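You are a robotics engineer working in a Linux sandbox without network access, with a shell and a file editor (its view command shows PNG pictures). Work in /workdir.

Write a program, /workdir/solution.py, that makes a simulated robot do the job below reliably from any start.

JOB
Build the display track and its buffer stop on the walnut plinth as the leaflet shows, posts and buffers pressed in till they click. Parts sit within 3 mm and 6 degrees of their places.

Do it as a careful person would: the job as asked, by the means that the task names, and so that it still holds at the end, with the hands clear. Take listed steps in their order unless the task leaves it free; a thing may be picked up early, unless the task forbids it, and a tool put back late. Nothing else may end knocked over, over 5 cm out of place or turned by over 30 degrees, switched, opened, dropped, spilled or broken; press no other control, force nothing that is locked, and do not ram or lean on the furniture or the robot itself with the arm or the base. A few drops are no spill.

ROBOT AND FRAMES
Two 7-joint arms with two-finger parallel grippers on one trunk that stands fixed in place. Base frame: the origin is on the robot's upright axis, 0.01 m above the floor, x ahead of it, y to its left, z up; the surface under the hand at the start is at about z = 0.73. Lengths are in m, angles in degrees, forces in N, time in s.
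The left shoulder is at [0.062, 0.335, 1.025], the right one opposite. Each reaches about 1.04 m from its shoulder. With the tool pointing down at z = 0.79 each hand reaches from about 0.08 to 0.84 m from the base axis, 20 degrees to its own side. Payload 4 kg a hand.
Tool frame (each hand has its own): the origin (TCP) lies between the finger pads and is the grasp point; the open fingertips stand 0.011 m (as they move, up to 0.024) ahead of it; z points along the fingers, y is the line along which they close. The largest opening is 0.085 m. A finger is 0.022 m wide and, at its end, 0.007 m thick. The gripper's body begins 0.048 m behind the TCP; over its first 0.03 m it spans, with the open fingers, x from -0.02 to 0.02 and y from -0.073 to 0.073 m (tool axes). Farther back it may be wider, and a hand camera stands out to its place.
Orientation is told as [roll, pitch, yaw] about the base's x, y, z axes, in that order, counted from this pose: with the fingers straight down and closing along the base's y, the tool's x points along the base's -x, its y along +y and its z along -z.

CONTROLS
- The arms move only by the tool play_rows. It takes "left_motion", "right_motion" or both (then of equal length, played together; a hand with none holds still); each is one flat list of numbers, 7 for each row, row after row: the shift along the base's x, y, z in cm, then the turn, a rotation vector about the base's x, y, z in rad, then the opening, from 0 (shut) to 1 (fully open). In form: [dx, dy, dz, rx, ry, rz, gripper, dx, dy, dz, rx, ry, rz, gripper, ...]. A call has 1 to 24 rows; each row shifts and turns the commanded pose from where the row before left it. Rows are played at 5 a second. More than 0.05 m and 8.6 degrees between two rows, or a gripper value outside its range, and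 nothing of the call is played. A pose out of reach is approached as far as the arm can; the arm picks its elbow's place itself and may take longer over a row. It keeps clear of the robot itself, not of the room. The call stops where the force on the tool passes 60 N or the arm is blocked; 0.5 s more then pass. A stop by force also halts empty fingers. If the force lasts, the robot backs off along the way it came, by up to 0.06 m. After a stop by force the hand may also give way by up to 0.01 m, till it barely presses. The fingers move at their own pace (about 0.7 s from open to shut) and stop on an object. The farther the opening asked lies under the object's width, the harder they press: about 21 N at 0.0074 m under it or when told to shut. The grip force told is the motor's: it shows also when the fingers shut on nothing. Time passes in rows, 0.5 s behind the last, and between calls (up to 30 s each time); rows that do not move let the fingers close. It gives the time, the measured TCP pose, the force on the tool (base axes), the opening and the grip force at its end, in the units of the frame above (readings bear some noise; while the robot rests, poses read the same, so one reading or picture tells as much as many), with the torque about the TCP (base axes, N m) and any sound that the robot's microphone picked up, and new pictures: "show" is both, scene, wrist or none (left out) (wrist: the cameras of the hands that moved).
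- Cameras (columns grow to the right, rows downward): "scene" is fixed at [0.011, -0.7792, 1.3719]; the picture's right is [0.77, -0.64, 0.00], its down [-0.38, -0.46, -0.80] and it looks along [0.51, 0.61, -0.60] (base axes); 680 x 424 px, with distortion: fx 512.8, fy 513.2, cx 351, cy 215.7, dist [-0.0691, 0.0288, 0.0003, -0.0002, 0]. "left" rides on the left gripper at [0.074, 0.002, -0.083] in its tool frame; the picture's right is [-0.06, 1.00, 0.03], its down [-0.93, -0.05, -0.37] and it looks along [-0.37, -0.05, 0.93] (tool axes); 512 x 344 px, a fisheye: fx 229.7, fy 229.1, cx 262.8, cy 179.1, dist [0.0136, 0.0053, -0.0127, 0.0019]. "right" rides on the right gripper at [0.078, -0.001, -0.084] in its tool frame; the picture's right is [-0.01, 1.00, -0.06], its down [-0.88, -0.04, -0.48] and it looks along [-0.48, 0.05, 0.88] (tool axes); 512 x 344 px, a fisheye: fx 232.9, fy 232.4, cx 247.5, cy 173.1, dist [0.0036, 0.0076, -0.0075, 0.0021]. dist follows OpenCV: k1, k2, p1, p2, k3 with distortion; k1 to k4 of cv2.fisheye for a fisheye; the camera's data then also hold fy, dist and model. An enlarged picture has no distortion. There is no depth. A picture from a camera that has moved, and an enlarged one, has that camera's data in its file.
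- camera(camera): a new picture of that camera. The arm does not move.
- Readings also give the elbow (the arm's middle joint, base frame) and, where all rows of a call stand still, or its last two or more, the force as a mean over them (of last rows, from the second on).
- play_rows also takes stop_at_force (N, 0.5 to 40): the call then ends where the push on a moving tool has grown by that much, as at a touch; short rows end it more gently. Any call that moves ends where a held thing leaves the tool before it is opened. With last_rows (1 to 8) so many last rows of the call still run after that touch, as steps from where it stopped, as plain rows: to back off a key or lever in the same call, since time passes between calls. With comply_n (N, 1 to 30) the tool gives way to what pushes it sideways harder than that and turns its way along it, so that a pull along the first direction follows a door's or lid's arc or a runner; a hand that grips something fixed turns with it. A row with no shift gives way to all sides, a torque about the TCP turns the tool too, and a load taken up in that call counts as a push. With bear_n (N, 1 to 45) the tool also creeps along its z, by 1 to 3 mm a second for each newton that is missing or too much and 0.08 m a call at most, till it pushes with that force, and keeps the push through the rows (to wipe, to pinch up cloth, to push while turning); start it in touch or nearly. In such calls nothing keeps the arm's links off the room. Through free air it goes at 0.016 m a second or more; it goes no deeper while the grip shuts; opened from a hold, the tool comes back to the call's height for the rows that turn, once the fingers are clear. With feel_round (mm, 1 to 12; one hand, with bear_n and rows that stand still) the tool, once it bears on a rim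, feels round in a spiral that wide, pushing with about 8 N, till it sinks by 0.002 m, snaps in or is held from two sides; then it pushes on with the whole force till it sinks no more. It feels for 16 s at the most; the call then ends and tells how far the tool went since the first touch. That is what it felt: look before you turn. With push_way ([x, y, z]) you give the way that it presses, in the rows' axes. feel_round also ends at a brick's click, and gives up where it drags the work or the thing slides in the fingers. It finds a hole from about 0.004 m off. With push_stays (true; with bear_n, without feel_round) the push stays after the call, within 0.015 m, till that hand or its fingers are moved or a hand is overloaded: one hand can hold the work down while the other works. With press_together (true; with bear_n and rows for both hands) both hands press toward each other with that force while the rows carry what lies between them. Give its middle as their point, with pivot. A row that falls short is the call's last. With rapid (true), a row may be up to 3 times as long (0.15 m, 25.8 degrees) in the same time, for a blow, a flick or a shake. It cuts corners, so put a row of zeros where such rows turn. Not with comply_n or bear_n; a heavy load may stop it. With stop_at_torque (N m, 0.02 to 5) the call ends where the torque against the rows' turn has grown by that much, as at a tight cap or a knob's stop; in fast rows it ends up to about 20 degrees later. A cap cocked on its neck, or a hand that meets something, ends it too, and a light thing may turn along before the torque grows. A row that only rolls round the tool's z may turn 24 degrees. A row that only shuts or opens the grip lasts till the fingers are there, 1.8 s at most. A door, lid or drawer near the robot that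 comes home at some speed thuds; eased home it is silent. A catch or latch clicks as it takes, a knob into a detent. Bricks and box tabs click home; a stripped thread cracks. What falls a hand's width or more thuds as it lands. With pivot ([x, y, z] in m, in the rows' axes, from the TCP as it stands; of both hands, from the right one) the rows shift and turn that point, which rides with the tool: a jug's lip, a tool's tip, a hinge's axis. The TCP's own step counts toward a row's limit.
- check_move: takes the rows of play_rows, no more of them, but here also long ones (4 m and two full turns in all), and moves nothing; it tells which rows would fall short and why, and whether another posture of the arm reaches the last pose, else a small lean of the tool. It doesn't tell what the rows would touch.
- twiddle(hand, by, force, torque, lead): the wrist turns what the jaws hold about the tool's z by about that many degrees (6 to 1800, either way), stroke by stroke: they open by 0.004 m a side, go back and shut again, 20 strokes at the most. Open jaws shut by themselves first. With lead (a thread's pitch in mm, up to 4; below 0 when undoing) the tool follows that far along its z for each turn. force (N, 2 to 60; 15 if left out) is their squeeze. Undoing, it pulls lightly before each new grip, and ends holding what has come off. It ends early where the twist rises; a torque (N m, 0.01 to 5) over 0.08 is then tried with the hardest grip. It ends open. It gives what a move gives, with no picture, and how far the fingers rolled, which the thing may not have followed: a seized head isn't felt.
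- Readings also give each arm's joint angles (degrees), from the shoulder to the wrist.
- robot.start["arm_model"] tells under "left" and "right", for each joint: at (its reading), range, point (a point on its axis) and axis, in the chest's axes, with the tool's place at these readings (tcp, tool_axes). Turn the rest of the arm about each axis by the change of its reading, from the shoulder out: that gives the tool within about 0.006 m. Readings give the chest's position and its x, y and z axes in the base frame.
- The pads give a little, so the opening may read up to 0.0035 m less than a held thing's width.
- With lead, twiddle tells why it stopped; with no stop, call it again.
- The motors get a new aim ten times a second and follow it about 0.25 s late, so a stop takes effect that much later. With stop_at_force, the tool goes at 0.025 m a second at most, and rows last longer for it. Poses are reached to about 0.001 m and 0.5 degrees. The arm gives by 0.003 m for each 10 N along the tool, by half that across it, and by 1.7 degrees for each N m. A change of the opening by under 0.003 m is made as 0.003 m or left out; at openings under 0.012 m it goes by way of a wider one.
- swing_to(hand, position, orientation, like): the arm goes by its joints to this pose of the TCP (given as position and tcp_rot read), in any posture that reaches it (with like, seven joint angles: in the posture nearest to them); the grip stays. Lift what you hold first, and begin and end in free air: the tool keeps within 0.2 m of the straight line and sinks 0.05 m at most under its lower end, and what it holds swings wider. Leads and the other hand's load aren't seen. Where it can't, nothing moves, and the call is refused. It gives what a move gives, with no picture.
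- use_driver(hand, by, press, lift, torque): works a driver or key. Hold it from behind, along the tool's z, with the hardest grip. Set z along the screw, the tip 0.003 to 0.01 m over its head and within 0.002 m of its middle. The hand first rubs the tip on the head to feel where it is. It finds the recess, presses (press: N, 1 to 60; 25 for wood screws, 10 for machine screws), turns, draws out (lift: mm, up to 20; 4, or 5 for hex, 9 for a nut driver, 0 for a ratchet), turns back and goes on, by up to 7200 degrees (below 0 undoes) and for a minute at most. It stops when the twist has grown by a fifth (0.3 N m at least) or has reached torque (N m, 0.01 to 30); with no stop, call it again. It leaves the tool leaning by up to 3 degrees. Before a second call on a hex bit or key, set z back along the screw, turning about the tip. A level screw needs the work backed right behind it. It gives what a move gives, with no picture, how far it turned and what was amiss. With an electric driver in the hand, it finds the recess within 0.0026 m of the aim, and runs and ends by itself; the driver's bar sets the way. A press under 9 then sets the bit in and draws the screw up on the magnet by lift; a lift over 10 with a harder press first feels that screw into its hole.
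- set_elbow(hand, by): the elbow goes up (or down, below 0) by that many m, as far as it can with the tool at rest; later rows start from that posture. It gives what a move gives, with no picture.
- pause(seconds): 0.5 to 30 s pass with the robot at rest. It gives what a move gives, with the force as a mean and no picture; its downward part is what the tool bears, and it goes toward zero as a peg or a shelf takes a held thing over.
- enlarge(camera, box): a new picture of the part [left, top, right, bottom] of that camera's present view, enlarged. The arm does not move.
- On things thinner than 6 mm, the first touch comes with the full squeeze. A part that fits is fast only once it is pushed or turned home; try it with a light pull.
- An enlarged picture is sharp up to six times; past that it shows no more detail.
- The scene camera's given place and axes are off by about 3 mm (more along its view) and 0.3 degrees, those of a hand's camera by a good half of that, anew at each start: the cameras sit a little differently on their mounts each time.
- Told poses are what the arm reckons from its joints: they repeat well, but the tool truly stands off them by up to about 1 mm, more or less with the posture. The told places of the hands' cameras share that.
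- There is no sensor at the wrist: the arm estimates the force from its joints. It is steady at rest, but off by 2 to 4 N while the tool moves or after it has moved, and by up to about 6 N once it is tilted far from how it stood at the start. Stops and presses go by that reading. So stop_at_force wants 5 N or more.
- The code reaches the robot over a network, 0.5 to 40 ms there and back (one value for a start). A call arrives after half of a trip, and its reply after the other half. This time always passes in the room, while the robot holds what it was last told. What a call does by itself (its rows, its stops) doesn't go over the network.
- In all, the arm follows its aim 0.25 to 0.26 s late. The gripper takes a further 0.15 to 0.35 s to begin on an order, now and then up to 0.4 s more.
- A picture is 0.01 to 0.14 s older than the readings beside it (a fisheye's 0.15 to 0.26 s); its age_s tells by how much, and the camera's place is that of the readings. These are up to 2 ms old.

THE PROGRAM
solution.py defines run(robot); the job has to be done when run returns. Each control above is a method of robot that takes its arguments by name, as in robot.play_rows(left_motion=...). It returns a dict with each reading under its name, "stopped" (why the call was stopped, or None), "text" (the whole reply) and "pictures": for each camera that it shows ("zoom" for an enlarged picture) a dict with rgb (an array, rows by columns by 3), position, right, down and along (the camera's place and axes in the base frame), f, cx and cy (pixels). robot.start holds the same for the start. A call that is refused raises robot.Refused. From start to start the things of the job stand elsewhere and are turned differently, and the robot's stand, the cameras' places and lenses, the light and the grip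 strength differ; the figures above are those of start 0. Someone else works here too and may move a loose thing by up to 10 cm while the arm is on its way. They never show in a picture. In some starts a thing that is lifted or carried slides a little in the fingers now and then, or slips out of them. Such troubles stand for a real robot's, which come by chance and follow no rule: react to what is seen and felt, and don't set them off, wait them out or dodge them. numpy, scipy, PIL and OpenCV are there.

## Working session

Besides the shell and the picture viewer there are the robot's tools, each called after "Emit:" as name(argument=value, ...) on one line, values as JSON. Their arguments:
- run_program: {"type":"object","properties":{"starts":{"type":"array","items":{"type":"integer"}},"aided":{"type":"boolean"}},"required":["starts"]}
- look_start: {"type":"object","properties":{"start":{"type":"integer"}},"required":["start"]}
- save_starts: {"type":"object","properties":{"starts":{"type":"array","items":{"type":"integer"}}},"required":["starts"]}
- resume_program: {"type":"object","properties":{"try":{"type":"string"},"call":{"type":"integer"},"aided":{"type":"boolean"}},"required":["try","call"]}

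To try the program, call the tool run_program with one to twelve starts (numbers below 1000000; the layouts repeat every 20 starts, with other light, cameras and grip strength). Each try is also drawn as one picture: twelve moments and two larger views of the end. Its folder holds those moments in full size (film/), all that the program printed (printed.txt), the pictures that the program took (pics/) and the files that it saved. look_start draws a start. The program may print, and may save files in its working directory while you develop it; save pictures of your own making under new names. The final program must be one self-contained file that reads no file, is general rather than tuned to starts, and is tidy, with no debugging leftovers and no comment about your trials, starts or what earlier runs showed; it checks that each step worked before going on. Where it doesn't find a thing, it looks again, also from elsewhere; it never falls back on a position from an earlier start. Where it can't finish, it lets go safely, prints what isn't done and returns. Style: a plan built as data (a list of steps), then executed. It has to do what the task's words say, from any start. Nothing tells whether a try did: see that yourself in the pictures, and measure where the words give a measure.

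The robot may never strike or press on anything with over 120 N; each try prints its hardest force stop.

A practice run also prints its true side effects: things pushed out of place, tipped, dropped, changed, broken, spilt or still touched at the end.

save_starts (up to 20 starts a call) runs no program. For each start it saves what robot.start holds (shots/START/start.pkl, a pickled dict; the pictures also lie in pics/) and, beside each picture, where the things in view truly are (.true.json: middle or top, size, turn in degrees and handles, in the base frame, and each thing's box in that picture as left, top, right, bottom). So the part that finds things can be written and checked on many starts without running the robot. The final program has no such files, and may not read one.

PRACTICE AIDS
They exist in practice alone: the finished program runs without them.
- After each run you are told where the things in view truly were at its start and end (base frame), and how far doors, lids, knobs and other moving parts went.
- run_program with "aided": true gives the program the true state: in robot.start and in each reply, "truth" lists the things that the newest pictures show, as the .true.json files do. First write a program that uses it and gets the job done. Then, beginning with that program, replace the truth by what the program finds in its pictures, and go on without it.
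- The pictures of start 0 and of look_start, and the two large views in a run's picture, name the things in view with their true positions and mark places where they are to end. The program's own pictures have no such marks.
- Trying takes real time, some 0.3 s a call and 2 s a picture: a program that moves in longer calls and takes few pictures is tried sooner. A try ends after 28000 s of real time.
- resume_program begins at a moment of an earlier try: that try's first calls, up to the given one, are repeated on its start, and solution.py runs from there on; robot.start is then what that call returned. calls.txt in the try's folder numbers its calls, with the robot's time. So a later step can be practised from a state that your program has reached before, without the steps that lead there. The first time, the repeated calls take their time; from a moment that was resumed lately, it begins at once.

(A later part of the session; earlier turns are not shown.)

```bash
cd /workdir && ls -la . src dev && wc -l src/*.py dev/*.py
```

```text
.:
total 112
drwxr-xr-x  8 agent agent  4096 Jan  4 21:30 .
drwxr-xr-x 22 root  root   4096 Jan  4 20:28 ..
drwxr-xr-x  2 agent agent  4096 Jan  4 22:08 dev
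-rw-r--r--  1 agent agent  2040 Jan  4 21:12 lay.py
-rw-r--r--  1 agent agent   641 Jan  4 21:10 mont.py
drwxr-xr-x  2 agent agent  4096 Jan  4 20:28 pics
drwxr-xr-x 30 agent agent  4096 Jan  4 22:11 runs
drwxr-xr-x 42 agent agent  4096 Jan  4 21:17 shots
-rw-r--r--  1 agent agent 67944 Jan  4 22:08 solution.py
drwxr-xr-x  2 agent agent  4096 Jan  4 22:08 src
drwxr-xr-x  3 agent agent  4096 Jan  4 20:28 start0

dev:
total 44
drwxr-xr-x 2 agent agent 4096 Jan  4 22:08 .
drwxr-xr-x 8 agent agent 4096 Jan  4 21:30 ..
-rw-r--r-- 1 agent agent 1542 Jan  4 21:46 aid.py
-rw-r--r-- 1 agent agent 2116 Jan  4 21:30 dbg.py
-rw-r--r-- 1 agent agent 1466 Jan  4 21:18 e1.py
-rw-r--r-- 1 agent agent 2195 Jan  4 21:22 e2.py
-rw-r--r-- 1 agent agent 1751 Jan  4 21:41 e3.py
-rw-r--r-- 1 agent agent 3324 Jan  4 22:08 e4.py
-rw-r--r-- 1 agent agent  870 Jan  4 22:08 t_plan.py
-rw-r--r-- 1 agent agent 2485 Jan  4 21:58 trace.py
-rw-r--r-- 1 agent agent 3146 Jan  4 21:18 xlib.py

src:
total 80
drwxr-xr-x 2 agent agent  4096 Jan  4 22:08 .
drwxr-xr-x 8 agent agent  4096 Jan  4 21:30 ..
-rw-r--r-- 1 agent agent  2608 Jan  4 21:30 00_head.py
-rw-r--r-- 1 agent agent  9709 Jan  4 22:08 10_shapes.py
-rw-r--r-- 1 agent agent  3029 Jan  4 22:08 15_kit.py
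-rw-r--r-- 1 agent agent 10628 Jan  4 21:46 20_vision.py
-rw-r--r-- 1 agent agent  9583 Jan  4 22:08 30_arm.py
-rw-r--r-- 1 agent agent  3959 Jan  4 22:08 40_bench.py
-rw-r--r-- 1 agent agent  9213 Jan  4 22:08 50_planner.py
-rw-r--r-- 1 agent agent 11864 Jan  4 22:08 70_builder.py
   91 src/00_head.py
  228 src/10_shapes.py
   79 src/15_kit.py
  239 src/20_vision.py
  202 src/30_arm.py
   89 src/40_bench.py
  194 src/50_planner.py
  252 src/70_builder.py
   24 dev/aid.py
   33 dev/dbg.py
   24 dev/e1.py
   39 dev/e2.py
   25 dev/e3.py
   59 dev/e4.py
   13 dev/t_plan.py
   40 dev/trace.py
   46 dev/xlib.py
 1677 total
```

```bash
cd /workdir && cat src/00_head.py src/10_shapes.py src/15_kit.py
```

```text
"""Builds the display track and its buffer stop on the walnut plinth.

The hand cameras find every part by fitting its edges to enlarged pictures.
PLAN lists the leaflet's steps; each one is fetched, fitted and then checked.
"""
import itertools
from dataclasses import dataclass, field
from functools import lru_cache

import cv2
import numpy as np
from scipy.spatial import ConvexHull
from scipy.spatial.transform import Rotation

MM = 0.001
HANDS = ("left", "right")
X, Y, Z = np.eye(3)


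class Setback(Exception):
    """One attempt at a step did not work; the step may be tried again."""


# --------------------------------------------------------------------------
# Poses: 4 x 4 matrices, lengths in metres, angles in degrees
# --------------------------------------------------------------------------

def frame(place=(0, 0, 0), axes=np.eye(3)):
    pose = np.eye(4)
    pose[:3, :3], pose[:3, 3] = axes, place
    return pose


def turn(axis, degrees):
    return frame(axes=Rotation.from_rotvec(np.radians(degrees) * unit(axis)).as_matrix())


def unit(vector):
    return vector / (np.linalg.norm(vector, axis=-1, keepdims=True) + 1e-12)


def inverse(pose):
    return frame(-pose[:3, :3].T @ pose[:3, 3], pose[:3, :3].T)


def apply(pose, points):
    return points @ pose[:3, :3].T + pose[:3, 3]


def shifted(pose, shift):
    return frame(pose[:3, 3] + shift, pose[:3, :3])


def turned(pose, axis, degrees, about=None):
    """The pose turned about a base-frame axis through a point (its own origin by default)."""
    about = pose[:3, 3] if about is None else about
    return frame(about) @ turn(axis, degrees) @ frame(-about) @ pose


def stepped(pose, step):
    """The pose after a step: a shift and a rotation vector, both in base axes."""
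    return frame(pose[:3, 3] + step[:3], Rotation.from_rotvec(step[3:6]).as_matrix() @ pose[:3, :3])


def step_between(start, end):
    spin = Rotation.from_matrix(end[:3, :3] @ start[:3, :3].T).as_rotvec()
    return np.r_[end[:3, 3] - start[:3, 3], spin]


def apart(a, b):
    """Distance and angle between two poses."""
    step = step_between(a, b)
    return np.linalg.norm(step[:3]), np.degrees(np.linalg.norm(step[3:]))


def angle(a, b):
    return np.degrees(np.arccos(np.clip(unit(a) @ unit(b), -1, 1)))


def heading(vector):
    return np.degrees(np.arctan2(vector[1], vector[0]))


def spread(shift, degrees):
    """Uncertainty of a pose along and about the base axes, from mm and degrees."""
    return np.r_[np.ones(3) * shift * MM, np.ones(3) * np.radians(degrees)]


FINGERS_DOWN = frame(axes=np.diag([-1.0, 1.0, -1.0]))


# --------------------------------------------------------------------------
# Shapes: drawn in mm at the kit's nominal size, then scaled
# --------------------------------------------------------------------------

class Shape:
    """A solid made of convex pieces, with the edges that a camera can see on it."""

    def __init__(self, scale=1.0, spacing=2.5):
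        self.size = scale * MM
        self.spacing = spacing
        self.pieces = []
        self.planes = []
        self.points = np.zeros((0, 3))
        self.tangents = np.zeros((0, 3))
        self.flanks = []

    @property
    def corners(self):
        return np.vstack(self.pieces)

    def solid(self, corners):
        corners = np.array(corners, float) * self.size
        self.pieces.append(corners)
        self.planes.append(np.unique(ConvexHull(corners).equations.round(7), axis=0))
        return self

    def _mark(self, points, tangents):
        self.points = np.vstack([self.points, points * self.size])
        self.tangents = np.vstack([self.tangents, unit(tangents)])
        return self

    def line(self, a, b):
        a, b = np.array(a, float), np.array(b, float)
        count = int(max(2, round(2 * np.sqrt(np.linalg.norm(b - a) / self.spacing) ** 1.3)))
        along = (np.arange(count)[:, None] + 0.75) / (count + 0.5)
        return self._mark(a + along * (b - a), np.tile(b - a, (count, 1)))

    def loop(self, corners):
        for a, b in zip(corners, corners[1:] + corners[:1]):
            self.line(a, b)
        return self

    def ring(self, centre, radius, across=(X, Y), count=12):
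        phase = np.linspace(0, 2 * np.pi, count, endpoint=False)[:, None]
        u, v = across
        return self._mark(np.array(centre) + radius * (np.cos(phase) * u + np.sin(phase) * v),
                          np.cos(phase) * v - np.sin(phase) * u)

    def block(self, xs, ys, zs):
        return self.solid(list(itertools.product(xs, ys, zs)))

    def cut(self, outline, thickness):
        """The edges of a board of that thickness (along y) with that (x, z) outline."""
        half = thickness / 2
        for y in (-half, half):
            self.loop([(x, y, z) for x, z in outline])
        for x, z in outline:
            self.line((x, -half, z), (x, half, z))
        return self

    def board(self, length, width, zs):
        x, (low, high) = length / 2, zs
        self.block((-x, x), (-width / 2, width / 2), zs)
        return self.cut([(-x, low), (x, low), (x, high), (-x, high)], width)

    def lathe(self, profile, x=0.0):
        """A turned solid along z from (radius, z) pairs."""
        phase = np.linspace(0, 2 * np.pi, 16, endpoint=False)
        for radius, z in profile:
            self.ring((x, 0, z), radius, count=int(8 + 2 * radius))
        for (r0, z0), (r1, z1) in zip(profile, profile[1:]):
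            if z1 > z0:
                self.solid([(x + r * np.cos(p), r * np.sin(p), z)
                            for r, z in ((r0, z0), (r1, z1)) for p in phase])
            if r0 == r1:
                heights = np.linspace(z0 + 0.6, z1 - 0.6, int(2 + z1 - z0))
                self.flanks.append((x * self.size, r0 * self.size, heights * self.size))
        return self

    def edges(self, eye):
        """Edge points and tangents, with the outlines of round pieces as seen from the eye."""
        points, tangents = [self.points], [self.tangents]
        for x, radius, heights in self.flanks:
            away = np.hypot(eye[0] - x, eye[1])
            if away > 2 * radius:
                for side in (-1, 1):
                    phase = np.arctan2(eye[1], eye[0] - x) + side * np.arccos(radius / away)
                    foot = np.array([x + radius * np.cos(phase), radius * np.sin(phase), 0])
                    points.append(foot + heights[:, None] * Z)
                    tangents.append(np.tile(Z, (len(heights), 1)))
        return np.vstack(points), np.vstack(tangents)

    def hides(self, points, eye, swell):
        """Which points the solid, swollen by that much, hides from the eye."""
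        hidden = np.zeros(len(points), bool)
        for planes in self.planes:
            here = points @ planes[:, :3].T + planes[:, 3] - swell
            there = planes[:, :3] @ eye + planes[:, 3] - swell
            crossing = here / (here - there + 1e-15)
            enter = np.where(here > 0, np.where(there > 0, 2, crossing), 0).max(axis=1)
            leave = np.where((here <= 0) & (there > 0), crossing, 1).min(axis=1)
            hidden |= enter < leave
        return hidden

    def distance(self, points):
        """A lower bound on each point's distance from the solid; negative inside."""
        return np.min([(points @ p[:, :3].T + p[:, 3]).max(axis=-1) for p in self.planes], axis=0)

    @lru_cache(maxsize=None)
    def skin(self, pitch):
        """Points all over the surface, about a pitch apart."""
        cloud = []
        for corners in self.pieces:
            for a, b, c in corners[ConvexHull(corners).simplices]:
                count = int(max(np.linalg.norm([a - b, b - c, c - a], axis=1)) / pitch) + 1
                i, j = np.array([(i, j) for i in range(count + 1) for j in range(count + 1 - i)]).T
                cloud.append(a + np.outer(i / count, b - a) + np.outer(j / count, c - a))
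        cloud = np.vstack([self.corners] + cloud)
        return cloud[np.unique(np.floor(cloud / pitch), axis=0, return_index=True)[1]]


POCKETS = (-140, -96, -52, -8, 36, 80)
POCKET_DEPTH = 4.7
POST_TOP = np.array([1, 0, 66]) * MM
PEG = [(2, -9), (3, -7.8), (3, 0)]


def plinth_shape(scale):
    shape = Shape(scale, 6).board(340, 140, (-20, 0))
    for x in POCKETS:
        shape.loop([(x + a * 8.4, b * 56.4, 0) for a, b in ((-1, -1), (1, -1), (1, 1), (-1, 1))])
    for x, y in itertools.product((120, 148), (-52, 52)):
        shape.ring((x, y, 0), 3.15)
    return shape


def sleeper_shape(scale):
    shape = Shape(scale).block((-56, 56), (-8, 8), (-8, 2))
    for xs in ((-56, -40.2), (-31.8, 31.8), (40.2, 56)):
        shape.block(xs, (-8, 8), (-8, 8))
    half = [(56, -8), (56, 8), (40.2, 8), (39.3, 2), (32.7, 2), (31.8, 8)]
    shape.cut(half + [(-x, z) for x, z in half[::-1]], 16)
    for x in (-43, -29, 29, 43):
        shape.ring((x, 0, 8.1), 1.2, count=10)
    return shape


def rail_shape(scale):
    return Shape(scale, 1.5).board(264, 6, (-9, 4)).board(264, 8, (4, 9))


def post_shape(scale):
    shape = Shape(scale)
    for outline in ([(-24, 0), (24, 0), (24, 11), (9.8, 52), (-24, 52)],
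                    [(-24, 0), (-17.3, 0), (-17.3, 66), (-24, 66)],
                    [(-2.7, 11), (24, 11), (5, 66), (-2.7, 66)]):
        shape.solid([(x, y, z) for x, z in outline for y in (-6, 6)])
    shape.cut([(-24, 0), (24, 0), (24, 11), (5, 66), (-2.7, 66), (-2.7, 52),
               (-17.3, 52), (-17.3, 66), (-24, 66)], 12)
    return shape.lathe(PEG, -14).lathe(PEG, 14)


def beam_shape(scale):
    shape = Shape(scale).block((-66, 66), (-7, 7), (-7, 11))
    for xs in ((-66, -58.3), (-45.7, 45.7), (58.3, 66)):
        shape.block(xs, (-7, 7), (-11, 11))
    half = [(66, 11), (66, -11), (58.3, -11), (58.3, -7), (45.7, -7), (45.7, -11)]
    shape.cut(half + [(-x, z) for x, z in half[::-1]], 14)
    for x in (-30, 30):
        shape.ring((x, 7, 0), 3.2, (X, Z), 16)
    return shape.ring((0, 0, 11), 3.2, count=16)


def buffer_shape(scale):
    return Shape(scale).lathe(PEG + [(7.5, 0), (7.5, 2), (6, 3), (6, 12), (10, 13), (10, 16), (7, 17.5)])


def lantern_shape(scale):
    shape = Shape(scale).lathe(PEG + [(7, 0), (7, 19), (2.5, 24), (2.5, 28)])
    return shape.ring((0, 0, 6), 7, count=22).ring((0, 0, 15), 7, count=22)


def holder_shape(scale):
    shape = Shape(scale, 5).board(130, 130, (-16, 0))
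    for y in (-50, 0, 50):
        shape.ring((42, y, 0), 3.4)
    return shape


def rest_shape(scale):
    return Shape(scale, 4).board(120, 58, (-12, 0))


def leaflet_shape(scale):
    """The leaning board and its stand; the origin is the middle of its foot, x points behind it."""
    shape = Shape(scale, 4).loop([(0, -200, 3), (0, 200, 3), (134, 200, 253), (134, -200, 253)])
    return shape.solid([(x, y, z) for x, z in ((0, 0), (0, 3), (134, 253), (184, 0)) for y in (-200, 200)])


def wrist_shape(camera):
    """The gripper's body, the wrist and both cameras on it, with room to spare."""
    shape = Shape().lathe([(50, -365), (50, -190), (43, -150), (43, -95)])
    shape.solid([(x, y * side, z) for x in (-23, 23) for y, z in ((25, -46), (46, -80), (46, -96)) for side in (-1, 1)])
    shape.block((-60, -28), (-23, 23), (-126, -77)).block((30, 85), (-50, 50), (-175, -128))
    x, y, z = camera / MM
    return shape.block((35, x + 28), (y - 21, y + 21), (z - 45, z + 9))


@lru_cache(maxsize=None)
def finger_shape(opening):
    """The fingers and their links in the tool frame, at an opening in whole mm."""
    shape, gap, tip = Shape(), opening / 2, fingertip(opening * MM) / MM
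    knuckle = 64 + min(10, 0.17 * opening)
    for side in (-1, 1):
        shape.block((-11, 11), (side * gap, side * (gap + 7)), (tip - 38, tip))
        shape.block((-8, 8), (side * (gap + 6), side * (gap + 13.5)), (tip - 42, tip - 6))
        shape.solid([(x, side * y, z) for x in (-18, 18) for y, z in
                     ((gap + 1, tip - 38), (gap + 13, tip - 38), (7, -84), (19, -84))])
        shape.solid([(x, side * y, z) for x in (-15, 15) for y, z in
                     ((gap + 10, tip - 39), (gap + 30, tip - 45), (knuckle, tip - 89), (knuckle, tip - 97), (30, -84))])
    return shape


def fingertip(opening):
    """How far the fingertips stand ahead of the TCP at that opening."""
    return np.sqrt(0.0572 ** 2 - (opening / 2 - 0.0055) ** 2) - 0.0329


# --------------------------------------------------------------------------
# The kit: how each kind of part can lie and be held, and the leaflet's steps
# --------------------------------------------------------------------------

@dataclass(frozen=True, eq=False)
class Pinch:
    """A way to hold a part, in its own frame and in mm: the jaws close along an axis, on one of the spots."""
    axis: np.ndarray
    width: float
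    spots: list
    bites: tuple


@dataclass(frozen=True, eq=False)
class Kind:
    """A kind of part: it looks the same after each of its spins, and can rest with any of its ups on top."""
    shape: object
    spins: tuple
    ups: list
    pinches: list

    @property
    def round(self):
        return len(self.spins) > 2


def along(xs, z):
    return [(x, 0, z) for x in xs]


ANY_SPIN = tuple(range(0, 360, 30))
KINDS = {
    "sleeper": Kind(sleeper_shape, (0, 180), [Z, Y, -Z],
                    [Pinch(Y, 16, along((0, 14, 28, 44), 0), (5, 1, -2, -4)),
                     Pinch(Z, 16, along((0, 16, 46), 0), (5, 2))]),
    "rail": Kind(rail_shape, (0, 180), [Z, Y, -Z],
                 [Pinch(Y, 8, along((0, 22, 44), 0), (5, 1, -2)),
                  Pinch(Z, 18, along((0, 30, 44), 0), (2,))]),
    "post": Kind(post_shape, (0,), [Y, -Y, X],
                 [Pinch(Y, 12, [(-2, 0, 44), (-4, 0, 14)], (12, 6)),
                  Pinch(X, 48, [(0, 0, 6)], (3,))]),
    "beam": Kind(beam_shape, (0,), [Y, -Y, Z, -Z],
                 [Pinch(Y, 14, along((0, -14, 14, -28, 28), 0), (8, 4, 0)),
                  Pinch(Z, 22, along((0, -22, 22, -36, 36), 0), (4.5, 2, -1))]),
    "buffer": Kind(buffer_shape, ANY_SPIN, [unit(X + 0.2 * Z), -Z],
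                   [Pinch(Y, 20, [(0, 0, 20), (0, 0, 21.5)], (6.5, 4.5)),
                    Pinch(Z, 26.5, along((0, 6), 4.25), (6, 3))]),
    "lantern": Kind(lantern_shape, ANY_SPIN, [Z, X],
                    [Pinch(Y, 14, [(0, 0, 12), (0, 0, 17)], (9, 4.5, 0, -4)),
                     Pinch(Z, 37, along((0, 6), 9.5), (4.5, 2))]),
}


@dataclass(frozen=True, eq=False)
class Step:
    """A part and its seat on the plinth (mm; x points to the buffer stop), entered along way by depth."""
    name: str
    kind: str
    seat: np.ndarray
    way: np.ndarray
    depth: float
    clicks: bool = False
    into: "Step" = None


RAIL_HEIGHT = 19 - POCKET_DEPTH
BEAM = Step("beam", "beam", frame((124, 0, 59)) @ turn(Z, 90), -Z, 18)
PLAN = [
    *(Step(f"sleeper {n}", "sleeper", frame((x, 0, 8 - POCKET_DEPTH)) @ turn(Z, 90), -Z, POCKET_DEPTH)
      for n, x in enumerate(POCKETS, 1)),
    *(Step(f"rail {n}", "rail", frame((-28.5, y, RAIL_HEIGHT)), -Z, 6) for n, y in enumerate((36, -36), 1)),
    *(Step(f"post {n}", "post", frame((134, y, 0)), -Z, 9, clicks=True) for n, y in enumerate((52, -52), 1)),
    BEAM,
    *(Step(f"buffer {n}", "buffer", frame((117, y, 59)) @ turn(Y, -90), X, 9, clicks=True, into=BEAM)
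      for n, y in enumerate((30, -30), 1)),
    Step("lantern", "lantern", frame((124, 0, 70)), -Z, 9, into=BEAM),
]
```

```bash
cd /workdir && cat src/20_vision.py src/30_arm.py
```

```text
# --------------------------------------------------------------------------
# Vision: pictures, and fitting shapes to the edges in them
# --------------------------------------------------------------------------

@dataclass(eq=False)
class Thing:
    kind: str
    shape: Shape
    pose: np.ndarray

    @property
    def place(self):
        return self.pose[:3, 3]

    @property
    def corners(self):
        return apply(self.pose, self.shape.corners)

    @property
    def middle(self):
        corners = self.shape.corners
        return apply(self.pose, (corners.min(axis=0) + corners.max(axis=0)) / 2)

    def at(self, pose):
        return Thing(self.kind, self.shape, pose)

    def distance(self, points):
        return self.shape.distance(apply(inverse(self.pose), points))

    def hides(self, points, eye, swell):
        back = inverse(self.pose)
        return self.shape.hides(apply(back, points), apply(back, eye), swell)


class Group:
    """Things that move as one, standing in for a shape."""

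    def __init__(self, things):
        self.things = things
        self.corners = np.vstack([thing.corners for thing in things])

    def edges(self, eye):
        points, tangents = [], []
        for thing in self.things:
            own_points, own_tangents = thing.shape.edges(apply(inverse(thing.pose), eye))
            points.append(apply(thing.pose, own_points))
            tangents.append(own_tangents @ thing.pose[:3, :3].T)
        return np.vstack(points), np.vstack(tangents)

    def hides(self, points, eye, swell):
        return np.any([thing.hides(points, eye, swell) for thing in self.things], axis=0)


@dataclass(eq=False)
class Mount:
    """The correction to a hand camera's told pose, in the camera's own frame."""
    offset: np.ndarray = field(default_factory=frame)
    doubt: float = 4 * MM


class View:
    """One picture from a hand camera, with whatever rode on that hand at the time."""

    def __init__(self, picture, mount, riders):
        self.picture, self.mount, self.riders = picture, mount, riders
        axes = np.array([picture["right"], picture["down"], picture["along"]]).T
        self.told = frame(picture["position"], Rotation.from_matrix(axes).as_matrix())
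        self.image = picture["rgb"].astype(np.float32)
        self.fisheye = picture.get("model") == "fisheye"

    @property
    def pose(self):
        return self.told @ self.mount.offset

    @property
    def eye(self):
        return self.pose[:3, 3]

    def project(self, points):
        return lens_project(self.picture, apply(inverse(self.pose), points))

    def frames(self, points, border=3):
        height, width = self.image.shape[:2]
        pixels = self.project(points)
        ahead = unit(points - self.eye) @ self.pose[:3, 2] > 0.53
        return ahead & np.all((pixels > border) & (pixels < (width - 1 - border, height - 1 - border)), axis=-1)

    def shows(self, points, others=()):
        """Which points lie in the picture with nothing known in front of them."""
        seen = self.frames(points)
        for thing in (*self.riders, *others):
            if seen.any():
                seen[seen] = ~thing.hides(points[seen], self.eye, self.mount.doubt)
        return seen

    def sample(self, points, image=None):
        pixels = self.project(points).astype(np.float32)
        image = self.image if image is None else image
        return cv2.remap(image, pixels, None, cv2.INTER_LINEAR, borderMode=cv2.BORDER_REPLICATE)


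def lens_project(lens, points):
    """Pixels of points given in the camera's frame."""
    flat, depth = points[..., :2], points[..., 2:]
    if lens.get("model") == "fisheye":
        off = np.arctan2(np.linalg.norm(flat, axis=-1, keepdims=True), depth)
        flat = unit(flat) * off * (1 + sum(k * off ** (2 * i + 2) for i, k in enumerate(lens["dist"])))
    else:
        flat = flat / np.maximum(depth, 1e-3)
    return flat * (lens["f"], lens.get("fy", lens["f"])) + (lens["cx"], lens["cy"]) - 0.5


@dataclass
class Probes:
    """Points on a thing's edges, each with the picture's edges found across it."""
    points: np.ndarray
    normals: np.ndarray
    offsets: np.ndarray
    strengths: np.ndarray
    grain: np.ndarray

    @staticmethod
    def joined(sets):
        return Probes(*(np.concatenate(column) for column in zip(*(vars(s).values() for s in sets))))

    def match(self, moved, blur):
        """For probes moved that far along their normals: each one's best edge and its weight."""
        width = np.maximum(blur, self.grain)[:, None]
        weights = self.strengths * np.exp(-0.5 * ((self.offsets - moved[..., None]) / width) ** 2)
        best = weights.argmax(axis=-1)
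        return self.offsets[np.arange(len(self.offsets)), best], weights.max(axis=-1)


def probe(thing, view, reach, others=()):
    """Looks across each visible edge point of the thing, that far to either side, for edges."""
    eye = apply(inverse(thing.pose), view.eye)
    points, tangents = thing.shape.edges(eye)
    keep = ~thing.shape.hides(points, eye, -0.12 * MM)
    points, tangents = apply(thing.pose, points[keep]), tangents[keep] @ thing.pose[:3, :3].T
    normals = np.cross(tangents, unit(points - view.eye))
    keep = view.shows(points, others) & (np.linalg.norm(normals, axis=1) > 0.3)
    points, tangents, normals = points[keep], tangents[keep], unit(normals[keep])
    if not len(points):
        return Probes(points, normals, np.zeros((0, 4)), np.zeros((0, 4)), np.zeros(0))
    pixel = np.median(np.linalg.norm(points - view.eye, axis=1)) / view.picture["f"]
    pace = max(0.7 * pixel, reach / 25)
    count = int(max(reach / pace, 4)) + 2
    across = points[:, None] + np.arange(-count, count + 1)[:, None] * pace * normals[:, None]
    image = cv2.GaussianBlur(view.image, (0, 0), 0.5 + 0.4 * pace / pixel)
    shades = np.mean([view.sample(across + k * pace * tangents[:, None], image) for k in (-2, 0, 2)], axis=0)
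    shades = 100 * np.log(shades + 50)
    slope = np.linalg.norm(shades[:, 2:] - shades[:, :-2], axis=-1)
    before, here, after = slope[:, :-2], slope[:, 1:-1], slope[:, 2:]
    peaks = np.where((here > before) & (here >= after), here, 0)
    fine = 0.5 * (after - before) / np.maximum(2 * here - before - after, 1e-6)
    where = (np.arange(2 - count, count - 1) + np.clip(fine, -0.5, 0.5)) * pace
    best = np.argsort(-peaks, axis=1)[:, :4]
    peaks, where = np.take_along_axis(peaks, best, 1), np.take_along_axis(where, best, 1)
    return Probes(points, normals, where, peaks ** 2 / (peaks ** 2 + 6.0 ** 2), np.full(len(points), 1.3 * pace))


def settle(probes, rates, doubt, blur, tries=1, pull=0.0):
    """The change of the unknowns that lays the probes on edges best.

    rates tells how each unknown moves each probe, doubt how uncertain each unknown is,
    and pull where its expected value lies.
    """
    rates = rates * doubt
    pull = pull / doubt
    guesses = np.random.default_rng(0).uniform(-1.5, 1.5, (tries, len(doubt)))
    guesses[0] = 0
    for width in blur * np.array([1, 1, 0.7, 0.5, 0.35, 0.25, 0.15, 0]):
        offsets, weights = probes.match(guesses @ rates.T, width)
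        weights = 0.15 * weights / np.maximum(width, probes.grain) ** 2
        weighted = weights[:, None, :] * rates.T
        guesses = np.linalg.solve(weighted @ rates + np.eye(len(doubt)),
                                  weighted @ offsets[..., None] + pull[:, None])[..., 0]
    merit = probes.match(guesses @ rates.T, 0)[1].sum(axis=1) - 0.5 * ((guesses - pull) ** 2).sum(axis=1)
    return guesses[merit.argmax()] * doubt


def motion_rates(probes, centre):
    return np.hstack([probes.normals, np.cross(probes.points - centre, probes.normals)])


def fit(thing, views, doubt, others=(), axes=np.eye(3)):
    """The thing moved onto its edges in the views, and the share of its edges found there.

    doubt is the uncertainty of its pose, along and about the given axes.
    """
    centre, pose, moved = thing.middle, thing.pose, np.zeros(6)
    radius = np.linalg.norm(thing.corners - centre, axis=1).max()
    reach = 2 * np.hypot(doubt[:3].max(), radius * doubt[3:].max())
    basis = np.kron(np.eye(2), axes)
    for span, tries in ((reach, 60), (reach / 3, 1), (min(reach / 4, 1.2 * MM), 1)):
        probes = Probes.joined([probe(thing.at(pose), view, span, others) for view in views])
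        if len(probes.points) < 20:
            return thing, 0.0
        rates = motion_rates(probes, centre) @ basis
        step = settle(probes, rates, doubt, span / 4, tries, -moved)
        moved += step
        change = stepped(frame(centre), basis @ step)
        pose, centre = change @ frame(-centre) @ pose, change[:3, 3]
    return thing.at(pose), probes.match(rates @ step, 0.3 * MM)[1].mean()


def calibrate(plinth, scale, views):
    """Corrects the cameras' mounts from views of the plinth; gives the plinth and the kit's scale."""
    mounts = list(dict.fromkeys(view.mount for view in views))
    doubt = np.r_[spread(20, 5), 0.05, np.tile(spread(4, 0.3), len(mounts))]
    for slack in (spread(4, 1), spread(1.5, 0.4), spread(1, 0.3)):
        normal, right, used = np.diag(doubt ** -2), np.zeros(len(doubt)), []
        for view in views:
            seen, score = fit(plinth, [view], slack)
            if score < 0.4:
                continue
            probes = probe(seen, view, 1.2 * MM)
            offsets, weights = probes.match(np.zeros(len(probes.points)), 0.3 * MM)
            expected = apply(plinth.pose @ inverse(seen.pose), probes.points)
            camera = -motion_rates(probes, view.eye) @ np.kron(np.eye(2), view.pose[:3, :3])
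            rates = np.column_stack([motion_rates(probes, plinth.place),
                                     np.sum((expected - plinth.place) * probes.normals, axis=1),
                                     *(camera * (mount is view.mount) for mount in mounts)])
            weighted = rates.T * weights / (1.5 * MM) ** 2
            normal += weighted @ rates
            right += weighted @ (offsets + np.sum((probes.points - expected) * probes.normals, axis=1))
            used.append(view.mount)
        change = np.linalg.solve(normal, right)
        scale *= 1 + change[6]
        plinth = Thing("plinth", plinth_shape(scale), stepped(plinth.pose, change))
        for mount, step in zip(mounts, change[7:].reshape(-1, 6)):
            mount.offset = mount.offset @ stepped(frame(), step)
    if min(used.count(mount) for mount in mounts) < 3:
        raise Setback("the plinth was not seen clearly enough")
    for mount in mounts:
        mount.doubt = 0.7 * MM
    return plinth, scale


# --------------------------------------------------------------------------
# Arms
# --------------------------------------------------------------------------

FULL_OPENING = 85 * MM
ELBOWS = (-45, -65, -25, -5)
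JOINT_SLACK = np.array([5, 5, 5, 9, 5, 4, 7])


class Linkage:
    """An arm's kinematics, for postures with the elbow up and somewhat outward."""

    def __init__(self, model, chest):
        axes, points = unit(np.array(model["axis"])), np.array(model["point"]) + chest
        self.limits = np.array(model["range"])
        self._set_joints(axes, points)
        links = self.links(-np.array(model["at"]))
        self._set_joints(np.einsum("jab,jb->ja", links[:, :3, :3], axes),
                         np.array([apply(link, point) for link, point in zip(links, points)]))
        self.tool = links[6] @ frame(np.array(model["tcp"]) + chest, np.array(model["tool_axes"]).T)
        self.shoulder = self.points[1]
        self.span = np.linalg.norm(self.points[5] - self.shoulder)

    def _set_joints(self, axes, points):
        self.axes, self.points = axes, points
        self.twists = np.zeros((7, 4, 4))
        self.twists[:, :3, :3] = np.cross(np.eye(3), axes[:, None])
        self.twists[:, :3, 3] = np.cross(points, axes)

    def links(self, joints):
        """How far each link has moved from the straight arm."""
        radians = np.radians(joints)[..., None, None]
        links = np.eye(4) + np.sin(radians) * self.twists + (1 - np.cos(radians)) * (self.twists @ self.twists)
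        for j in range(1, 7):
            links[..., j, :, :] = links[..., j - 1, :, :] @ links[..., j, :, :]
        return links

    def wrist(self, pose):
        return apply(pose @ inverse(self.tool), self.points[5])

    def stretch(self, pose):
        return np.linalg.norm(self.wrist(pose) - self.shoulder) / self.span

    def postures(self, pose):
        """The joint angles, well inside their ranges, that give the pose: none or a few sets."""
        if self.stretch(pose) > 0.995:
            return np.zeros((0, 7))
        wrist, free = self.wrist(pose), [0, 1, 3]
        swing = heading(wrist - self.shoulder) * np.sign(self.axes[0, 2])
        joints = np.array([[swing + 0.4 * elbow, 45, elbow, 80, 0, 0, 0] for elbow in ELBOWS], float)
        for _ in range(12):
            links = self.links(joints)
            points = np.einsum("kjab,jb->kja", links[..., :3, :3], self.points) + links[..., :3, 3]
            miss = wrist - points[:, 5]
            if np.abs(miss).max() < 0.5 * MM:
                break
            axes = np.einsum("kjab,jb->kja", links[..., :3, :3], self.axes)
            rates = np.cross(axes, points[:, 5:6] - points)[:, free]
            change = np.linalg.solve(rates @ rates.transpose(0, 2, 1) + 1e-5 * np.eye(3), rates @ miss[..., None])
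            joints[:, free] += np.clip(np.degrees(change[..., 0]), -25, 25)
        basis = np.array([np.cross(self.axes[5], self.axes[4]), self.axes[5], self.axes[4]])
        rest = basis @ links[:, 3, :3, :3].transpose(0, 2, 1) @ pose[:3, :3] @ self.tool[:3, :3].T @ basis.T
        joints[:, 4:] = Rotation.from_matrix(rest).as_euler("ZYZ", degrees=True)
        joints[:, 6] *= np.sign(self.axes[4] @ self.axes[6])
        inside = (joints > self.limits[:, 0] + JOINT_SLACK) & (joints < self.limits[:, 1] - JOINT_SLACK)
        return joints[inside.all(axis=1) & (np.linalg.norm(miss, axis=1) < 2 * MM)]


class Arm:
    """One arm with its gripper and camera."""

    def __init__(self, robot, hand):
        self.robot, self.hand = robot, hand
        self.side = 1 if hand == "left" else -1
        self.linkage = Linkage(robot.start["arm_model"][hand], np.array(robot.start["chest position"]))
        self.reading = robot.start
        self.aim = self.pose
        self.jaws = min(self.width, FULL_OPENING)
        self.mount = Mount()
        self.lens = robot.start["pictures"][hand]
        self.camera = inverse(self.pose) @ View(self.lens, self.mount, []).told
        self.wrist_shape = wrist_shape(self.camera[:3, 3])
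        self.load = None
        self.dropped = None
        self.steady = True
        self.clicks = 0

    @property
    def pose(self):
        tilt = Rotation.from_euler("xyz", self.reading[self.hand + "_tcp_rot"], degrees=True)
        return frame(self.reading[self.hand + "_position"], tilt.as_matrix()) @ FINGERS_DOWN

    @property
    def width(self):
        return self.reading[self.hand + "_gripper_width"]

    @property
    def grip(self):
        return self.reading[self.hand + "_grip_force"]

    @property
    def joints(self):
        return np.array(self.reading[self.hand + "_joint angles"])

    def fingers(self, pose, opening):
        return Thing("fingers", finger_shape(max(0, round(opening / MM))), pose)

    def body(self, pose, opening):
        return [self.fingers(pose, opening), Thing("wrist", self.wrist_shape, pose)]

    def carried(self, pose):
        """The load, which is kept in the tool frame, as it stands with the tool at that pose."""
        return [self.load.at(pose @ self.load.pose)] if self.load else []

    def _rows(self, steps):
        return {self.hand + "_motion": [float(value) for step in steps
                                        for value in (*step[:3] * 100, *step[3:], self.jaws / FULL_OPENING)]}

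    def call(self, control, **arguments):
        reply = getattr(self.robot, control)(**arguments)
        self.clicks += any(sound in reply["text"].partition("heard:")[2] for sound in ("snap", "click"))
        return reply

    def play(self, steps, **options):
        """Plays the steps; tells whether they all ran."""
        for first in range(0, len(steps), 24):
            batch = steps[first:first + 24]
            self.reading = self.call("play_rows", **self._rows(batch), **options)
            stopped = self.reading["stopped"]
            self.steady = not (np.any(batch[-2:]) or stopped)
            for step in batch:
                self.aim = self.pose if stopped else stepped(self.aim, step)
            if self.load and (self.width < 3 * MM or "left the tool" in (stopped or "")):
                self.dropped, self.load = self.carried(self.pose)[0], None
                raise Setback(f"the {self.dropped.kind} slipped out of the fingers")
            if stopped:
                return False
        return True

    def steps_through(self, poses, stride, twist=8.0):
        steps = []
        for start, end in zip([self.aim, *poses], poses):
            length, degrees = apart(start, end)
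            count = int(max(length / stride, degrees / twist)) + 1
            steps += [step_between(start, end) / count] * count
        return steps

    def move(self, *poses, stride=35 * MM, rest=2, **options):
        return self.play(self.steps_through(poses, stride) + [np.zeros(6)] * rest, **options)

    def nudge(self, goal, about=None, **options):
        """Makes up what the readings say is missing to a near goal, for a point that rides with the tool.

        A small lean is left alone: the wrist would stick and throw the tool off sideways.
        """
        about = goal[:3, 3] if about is None else about
        spin = step_between(self.pose, goal)[3:]
        if angle(self.pose[:3, 2], goal[:3, 2]) < 0.8:
            spin = (spin @ goal[:3, 2]) * goal[:3, 2]
        reached = stepped(self.pose, np.r_[0, 0, 0, spin])
        shift = about - apply(reached @ inverse(goal), about)
        return self.move(stepped(self.aim, np.r_[shift, spin]), **options)

    def can_follow(self, poses):
        steps = [step_between(a, b) for a, b in zip([self.aim, *poses], poses)]
        return "fall short" not in self.robot.check_move(**self._rows(steps))["text"]

    def set_jaws(self, opening):
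        opening = float(np.clip(opening, 0, FULL_OPENING))
        if opening != self.jaws:
            self.jaws = opening
            self.play([np.zeros(6)] * (4 + int(abs(opening - self.width) / (25 * MM))))

    def swing(self, pose, joints):
        """Goes to the pose by the joints, in a posture like the given one; tells whether it could."""
        tilt = Rotation.from_matrix((pose @ FINGERS_DOWN)[:3, :3]).as_euler("xyz", degrees=True)
        try:
            self.reading = self.robot.swing_to(hand=self.hand, position=pose[:3, 3].tolist(),
                                               orientation=tilt.tolist(), like=joints.tolist())
        except self.robot.Refused:
            return False
        self.aim, self.steady = self.pose if self.reading["stopped"] else pose, False
        return True

    def look(self, points=None):
        """A picture from this hand once it is at rest: the whole view, or enlarged round the points."""
        if not self.steady:
            self.play([np.zeros(6)] * 2)
        if points is None:
            picture = self.call("camera", camera=self.hand)["pictures"][self.hand]
        else:
            camera = self.pose @ self.camera @ self.mount.offset
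            pixels = lens_project(self.lens, apply(inverse(camera), points))
            size = np.array(self.lens["rgb"].shape[1::-1])
            low, high = pixels.min(axis=0), pixels.max(axis=0)
            pad = np.maximum(8, (np.array([88, 40]) - (high - low)) / 2)
            rim = np.array([0.13 * size[0], 0])
            box = np.r_[np.clip(low - pad, rim, size - rim - 40), np.clip(high + pad, rim + 40, size - rim)]
            picture = self.call("enlarge", camera=self.hand, box=[int(edge) for edge in box])["pictures"]["zoom"]
        return View(picture, self.mount, [self.fingers(self.pose, self.width)])
```

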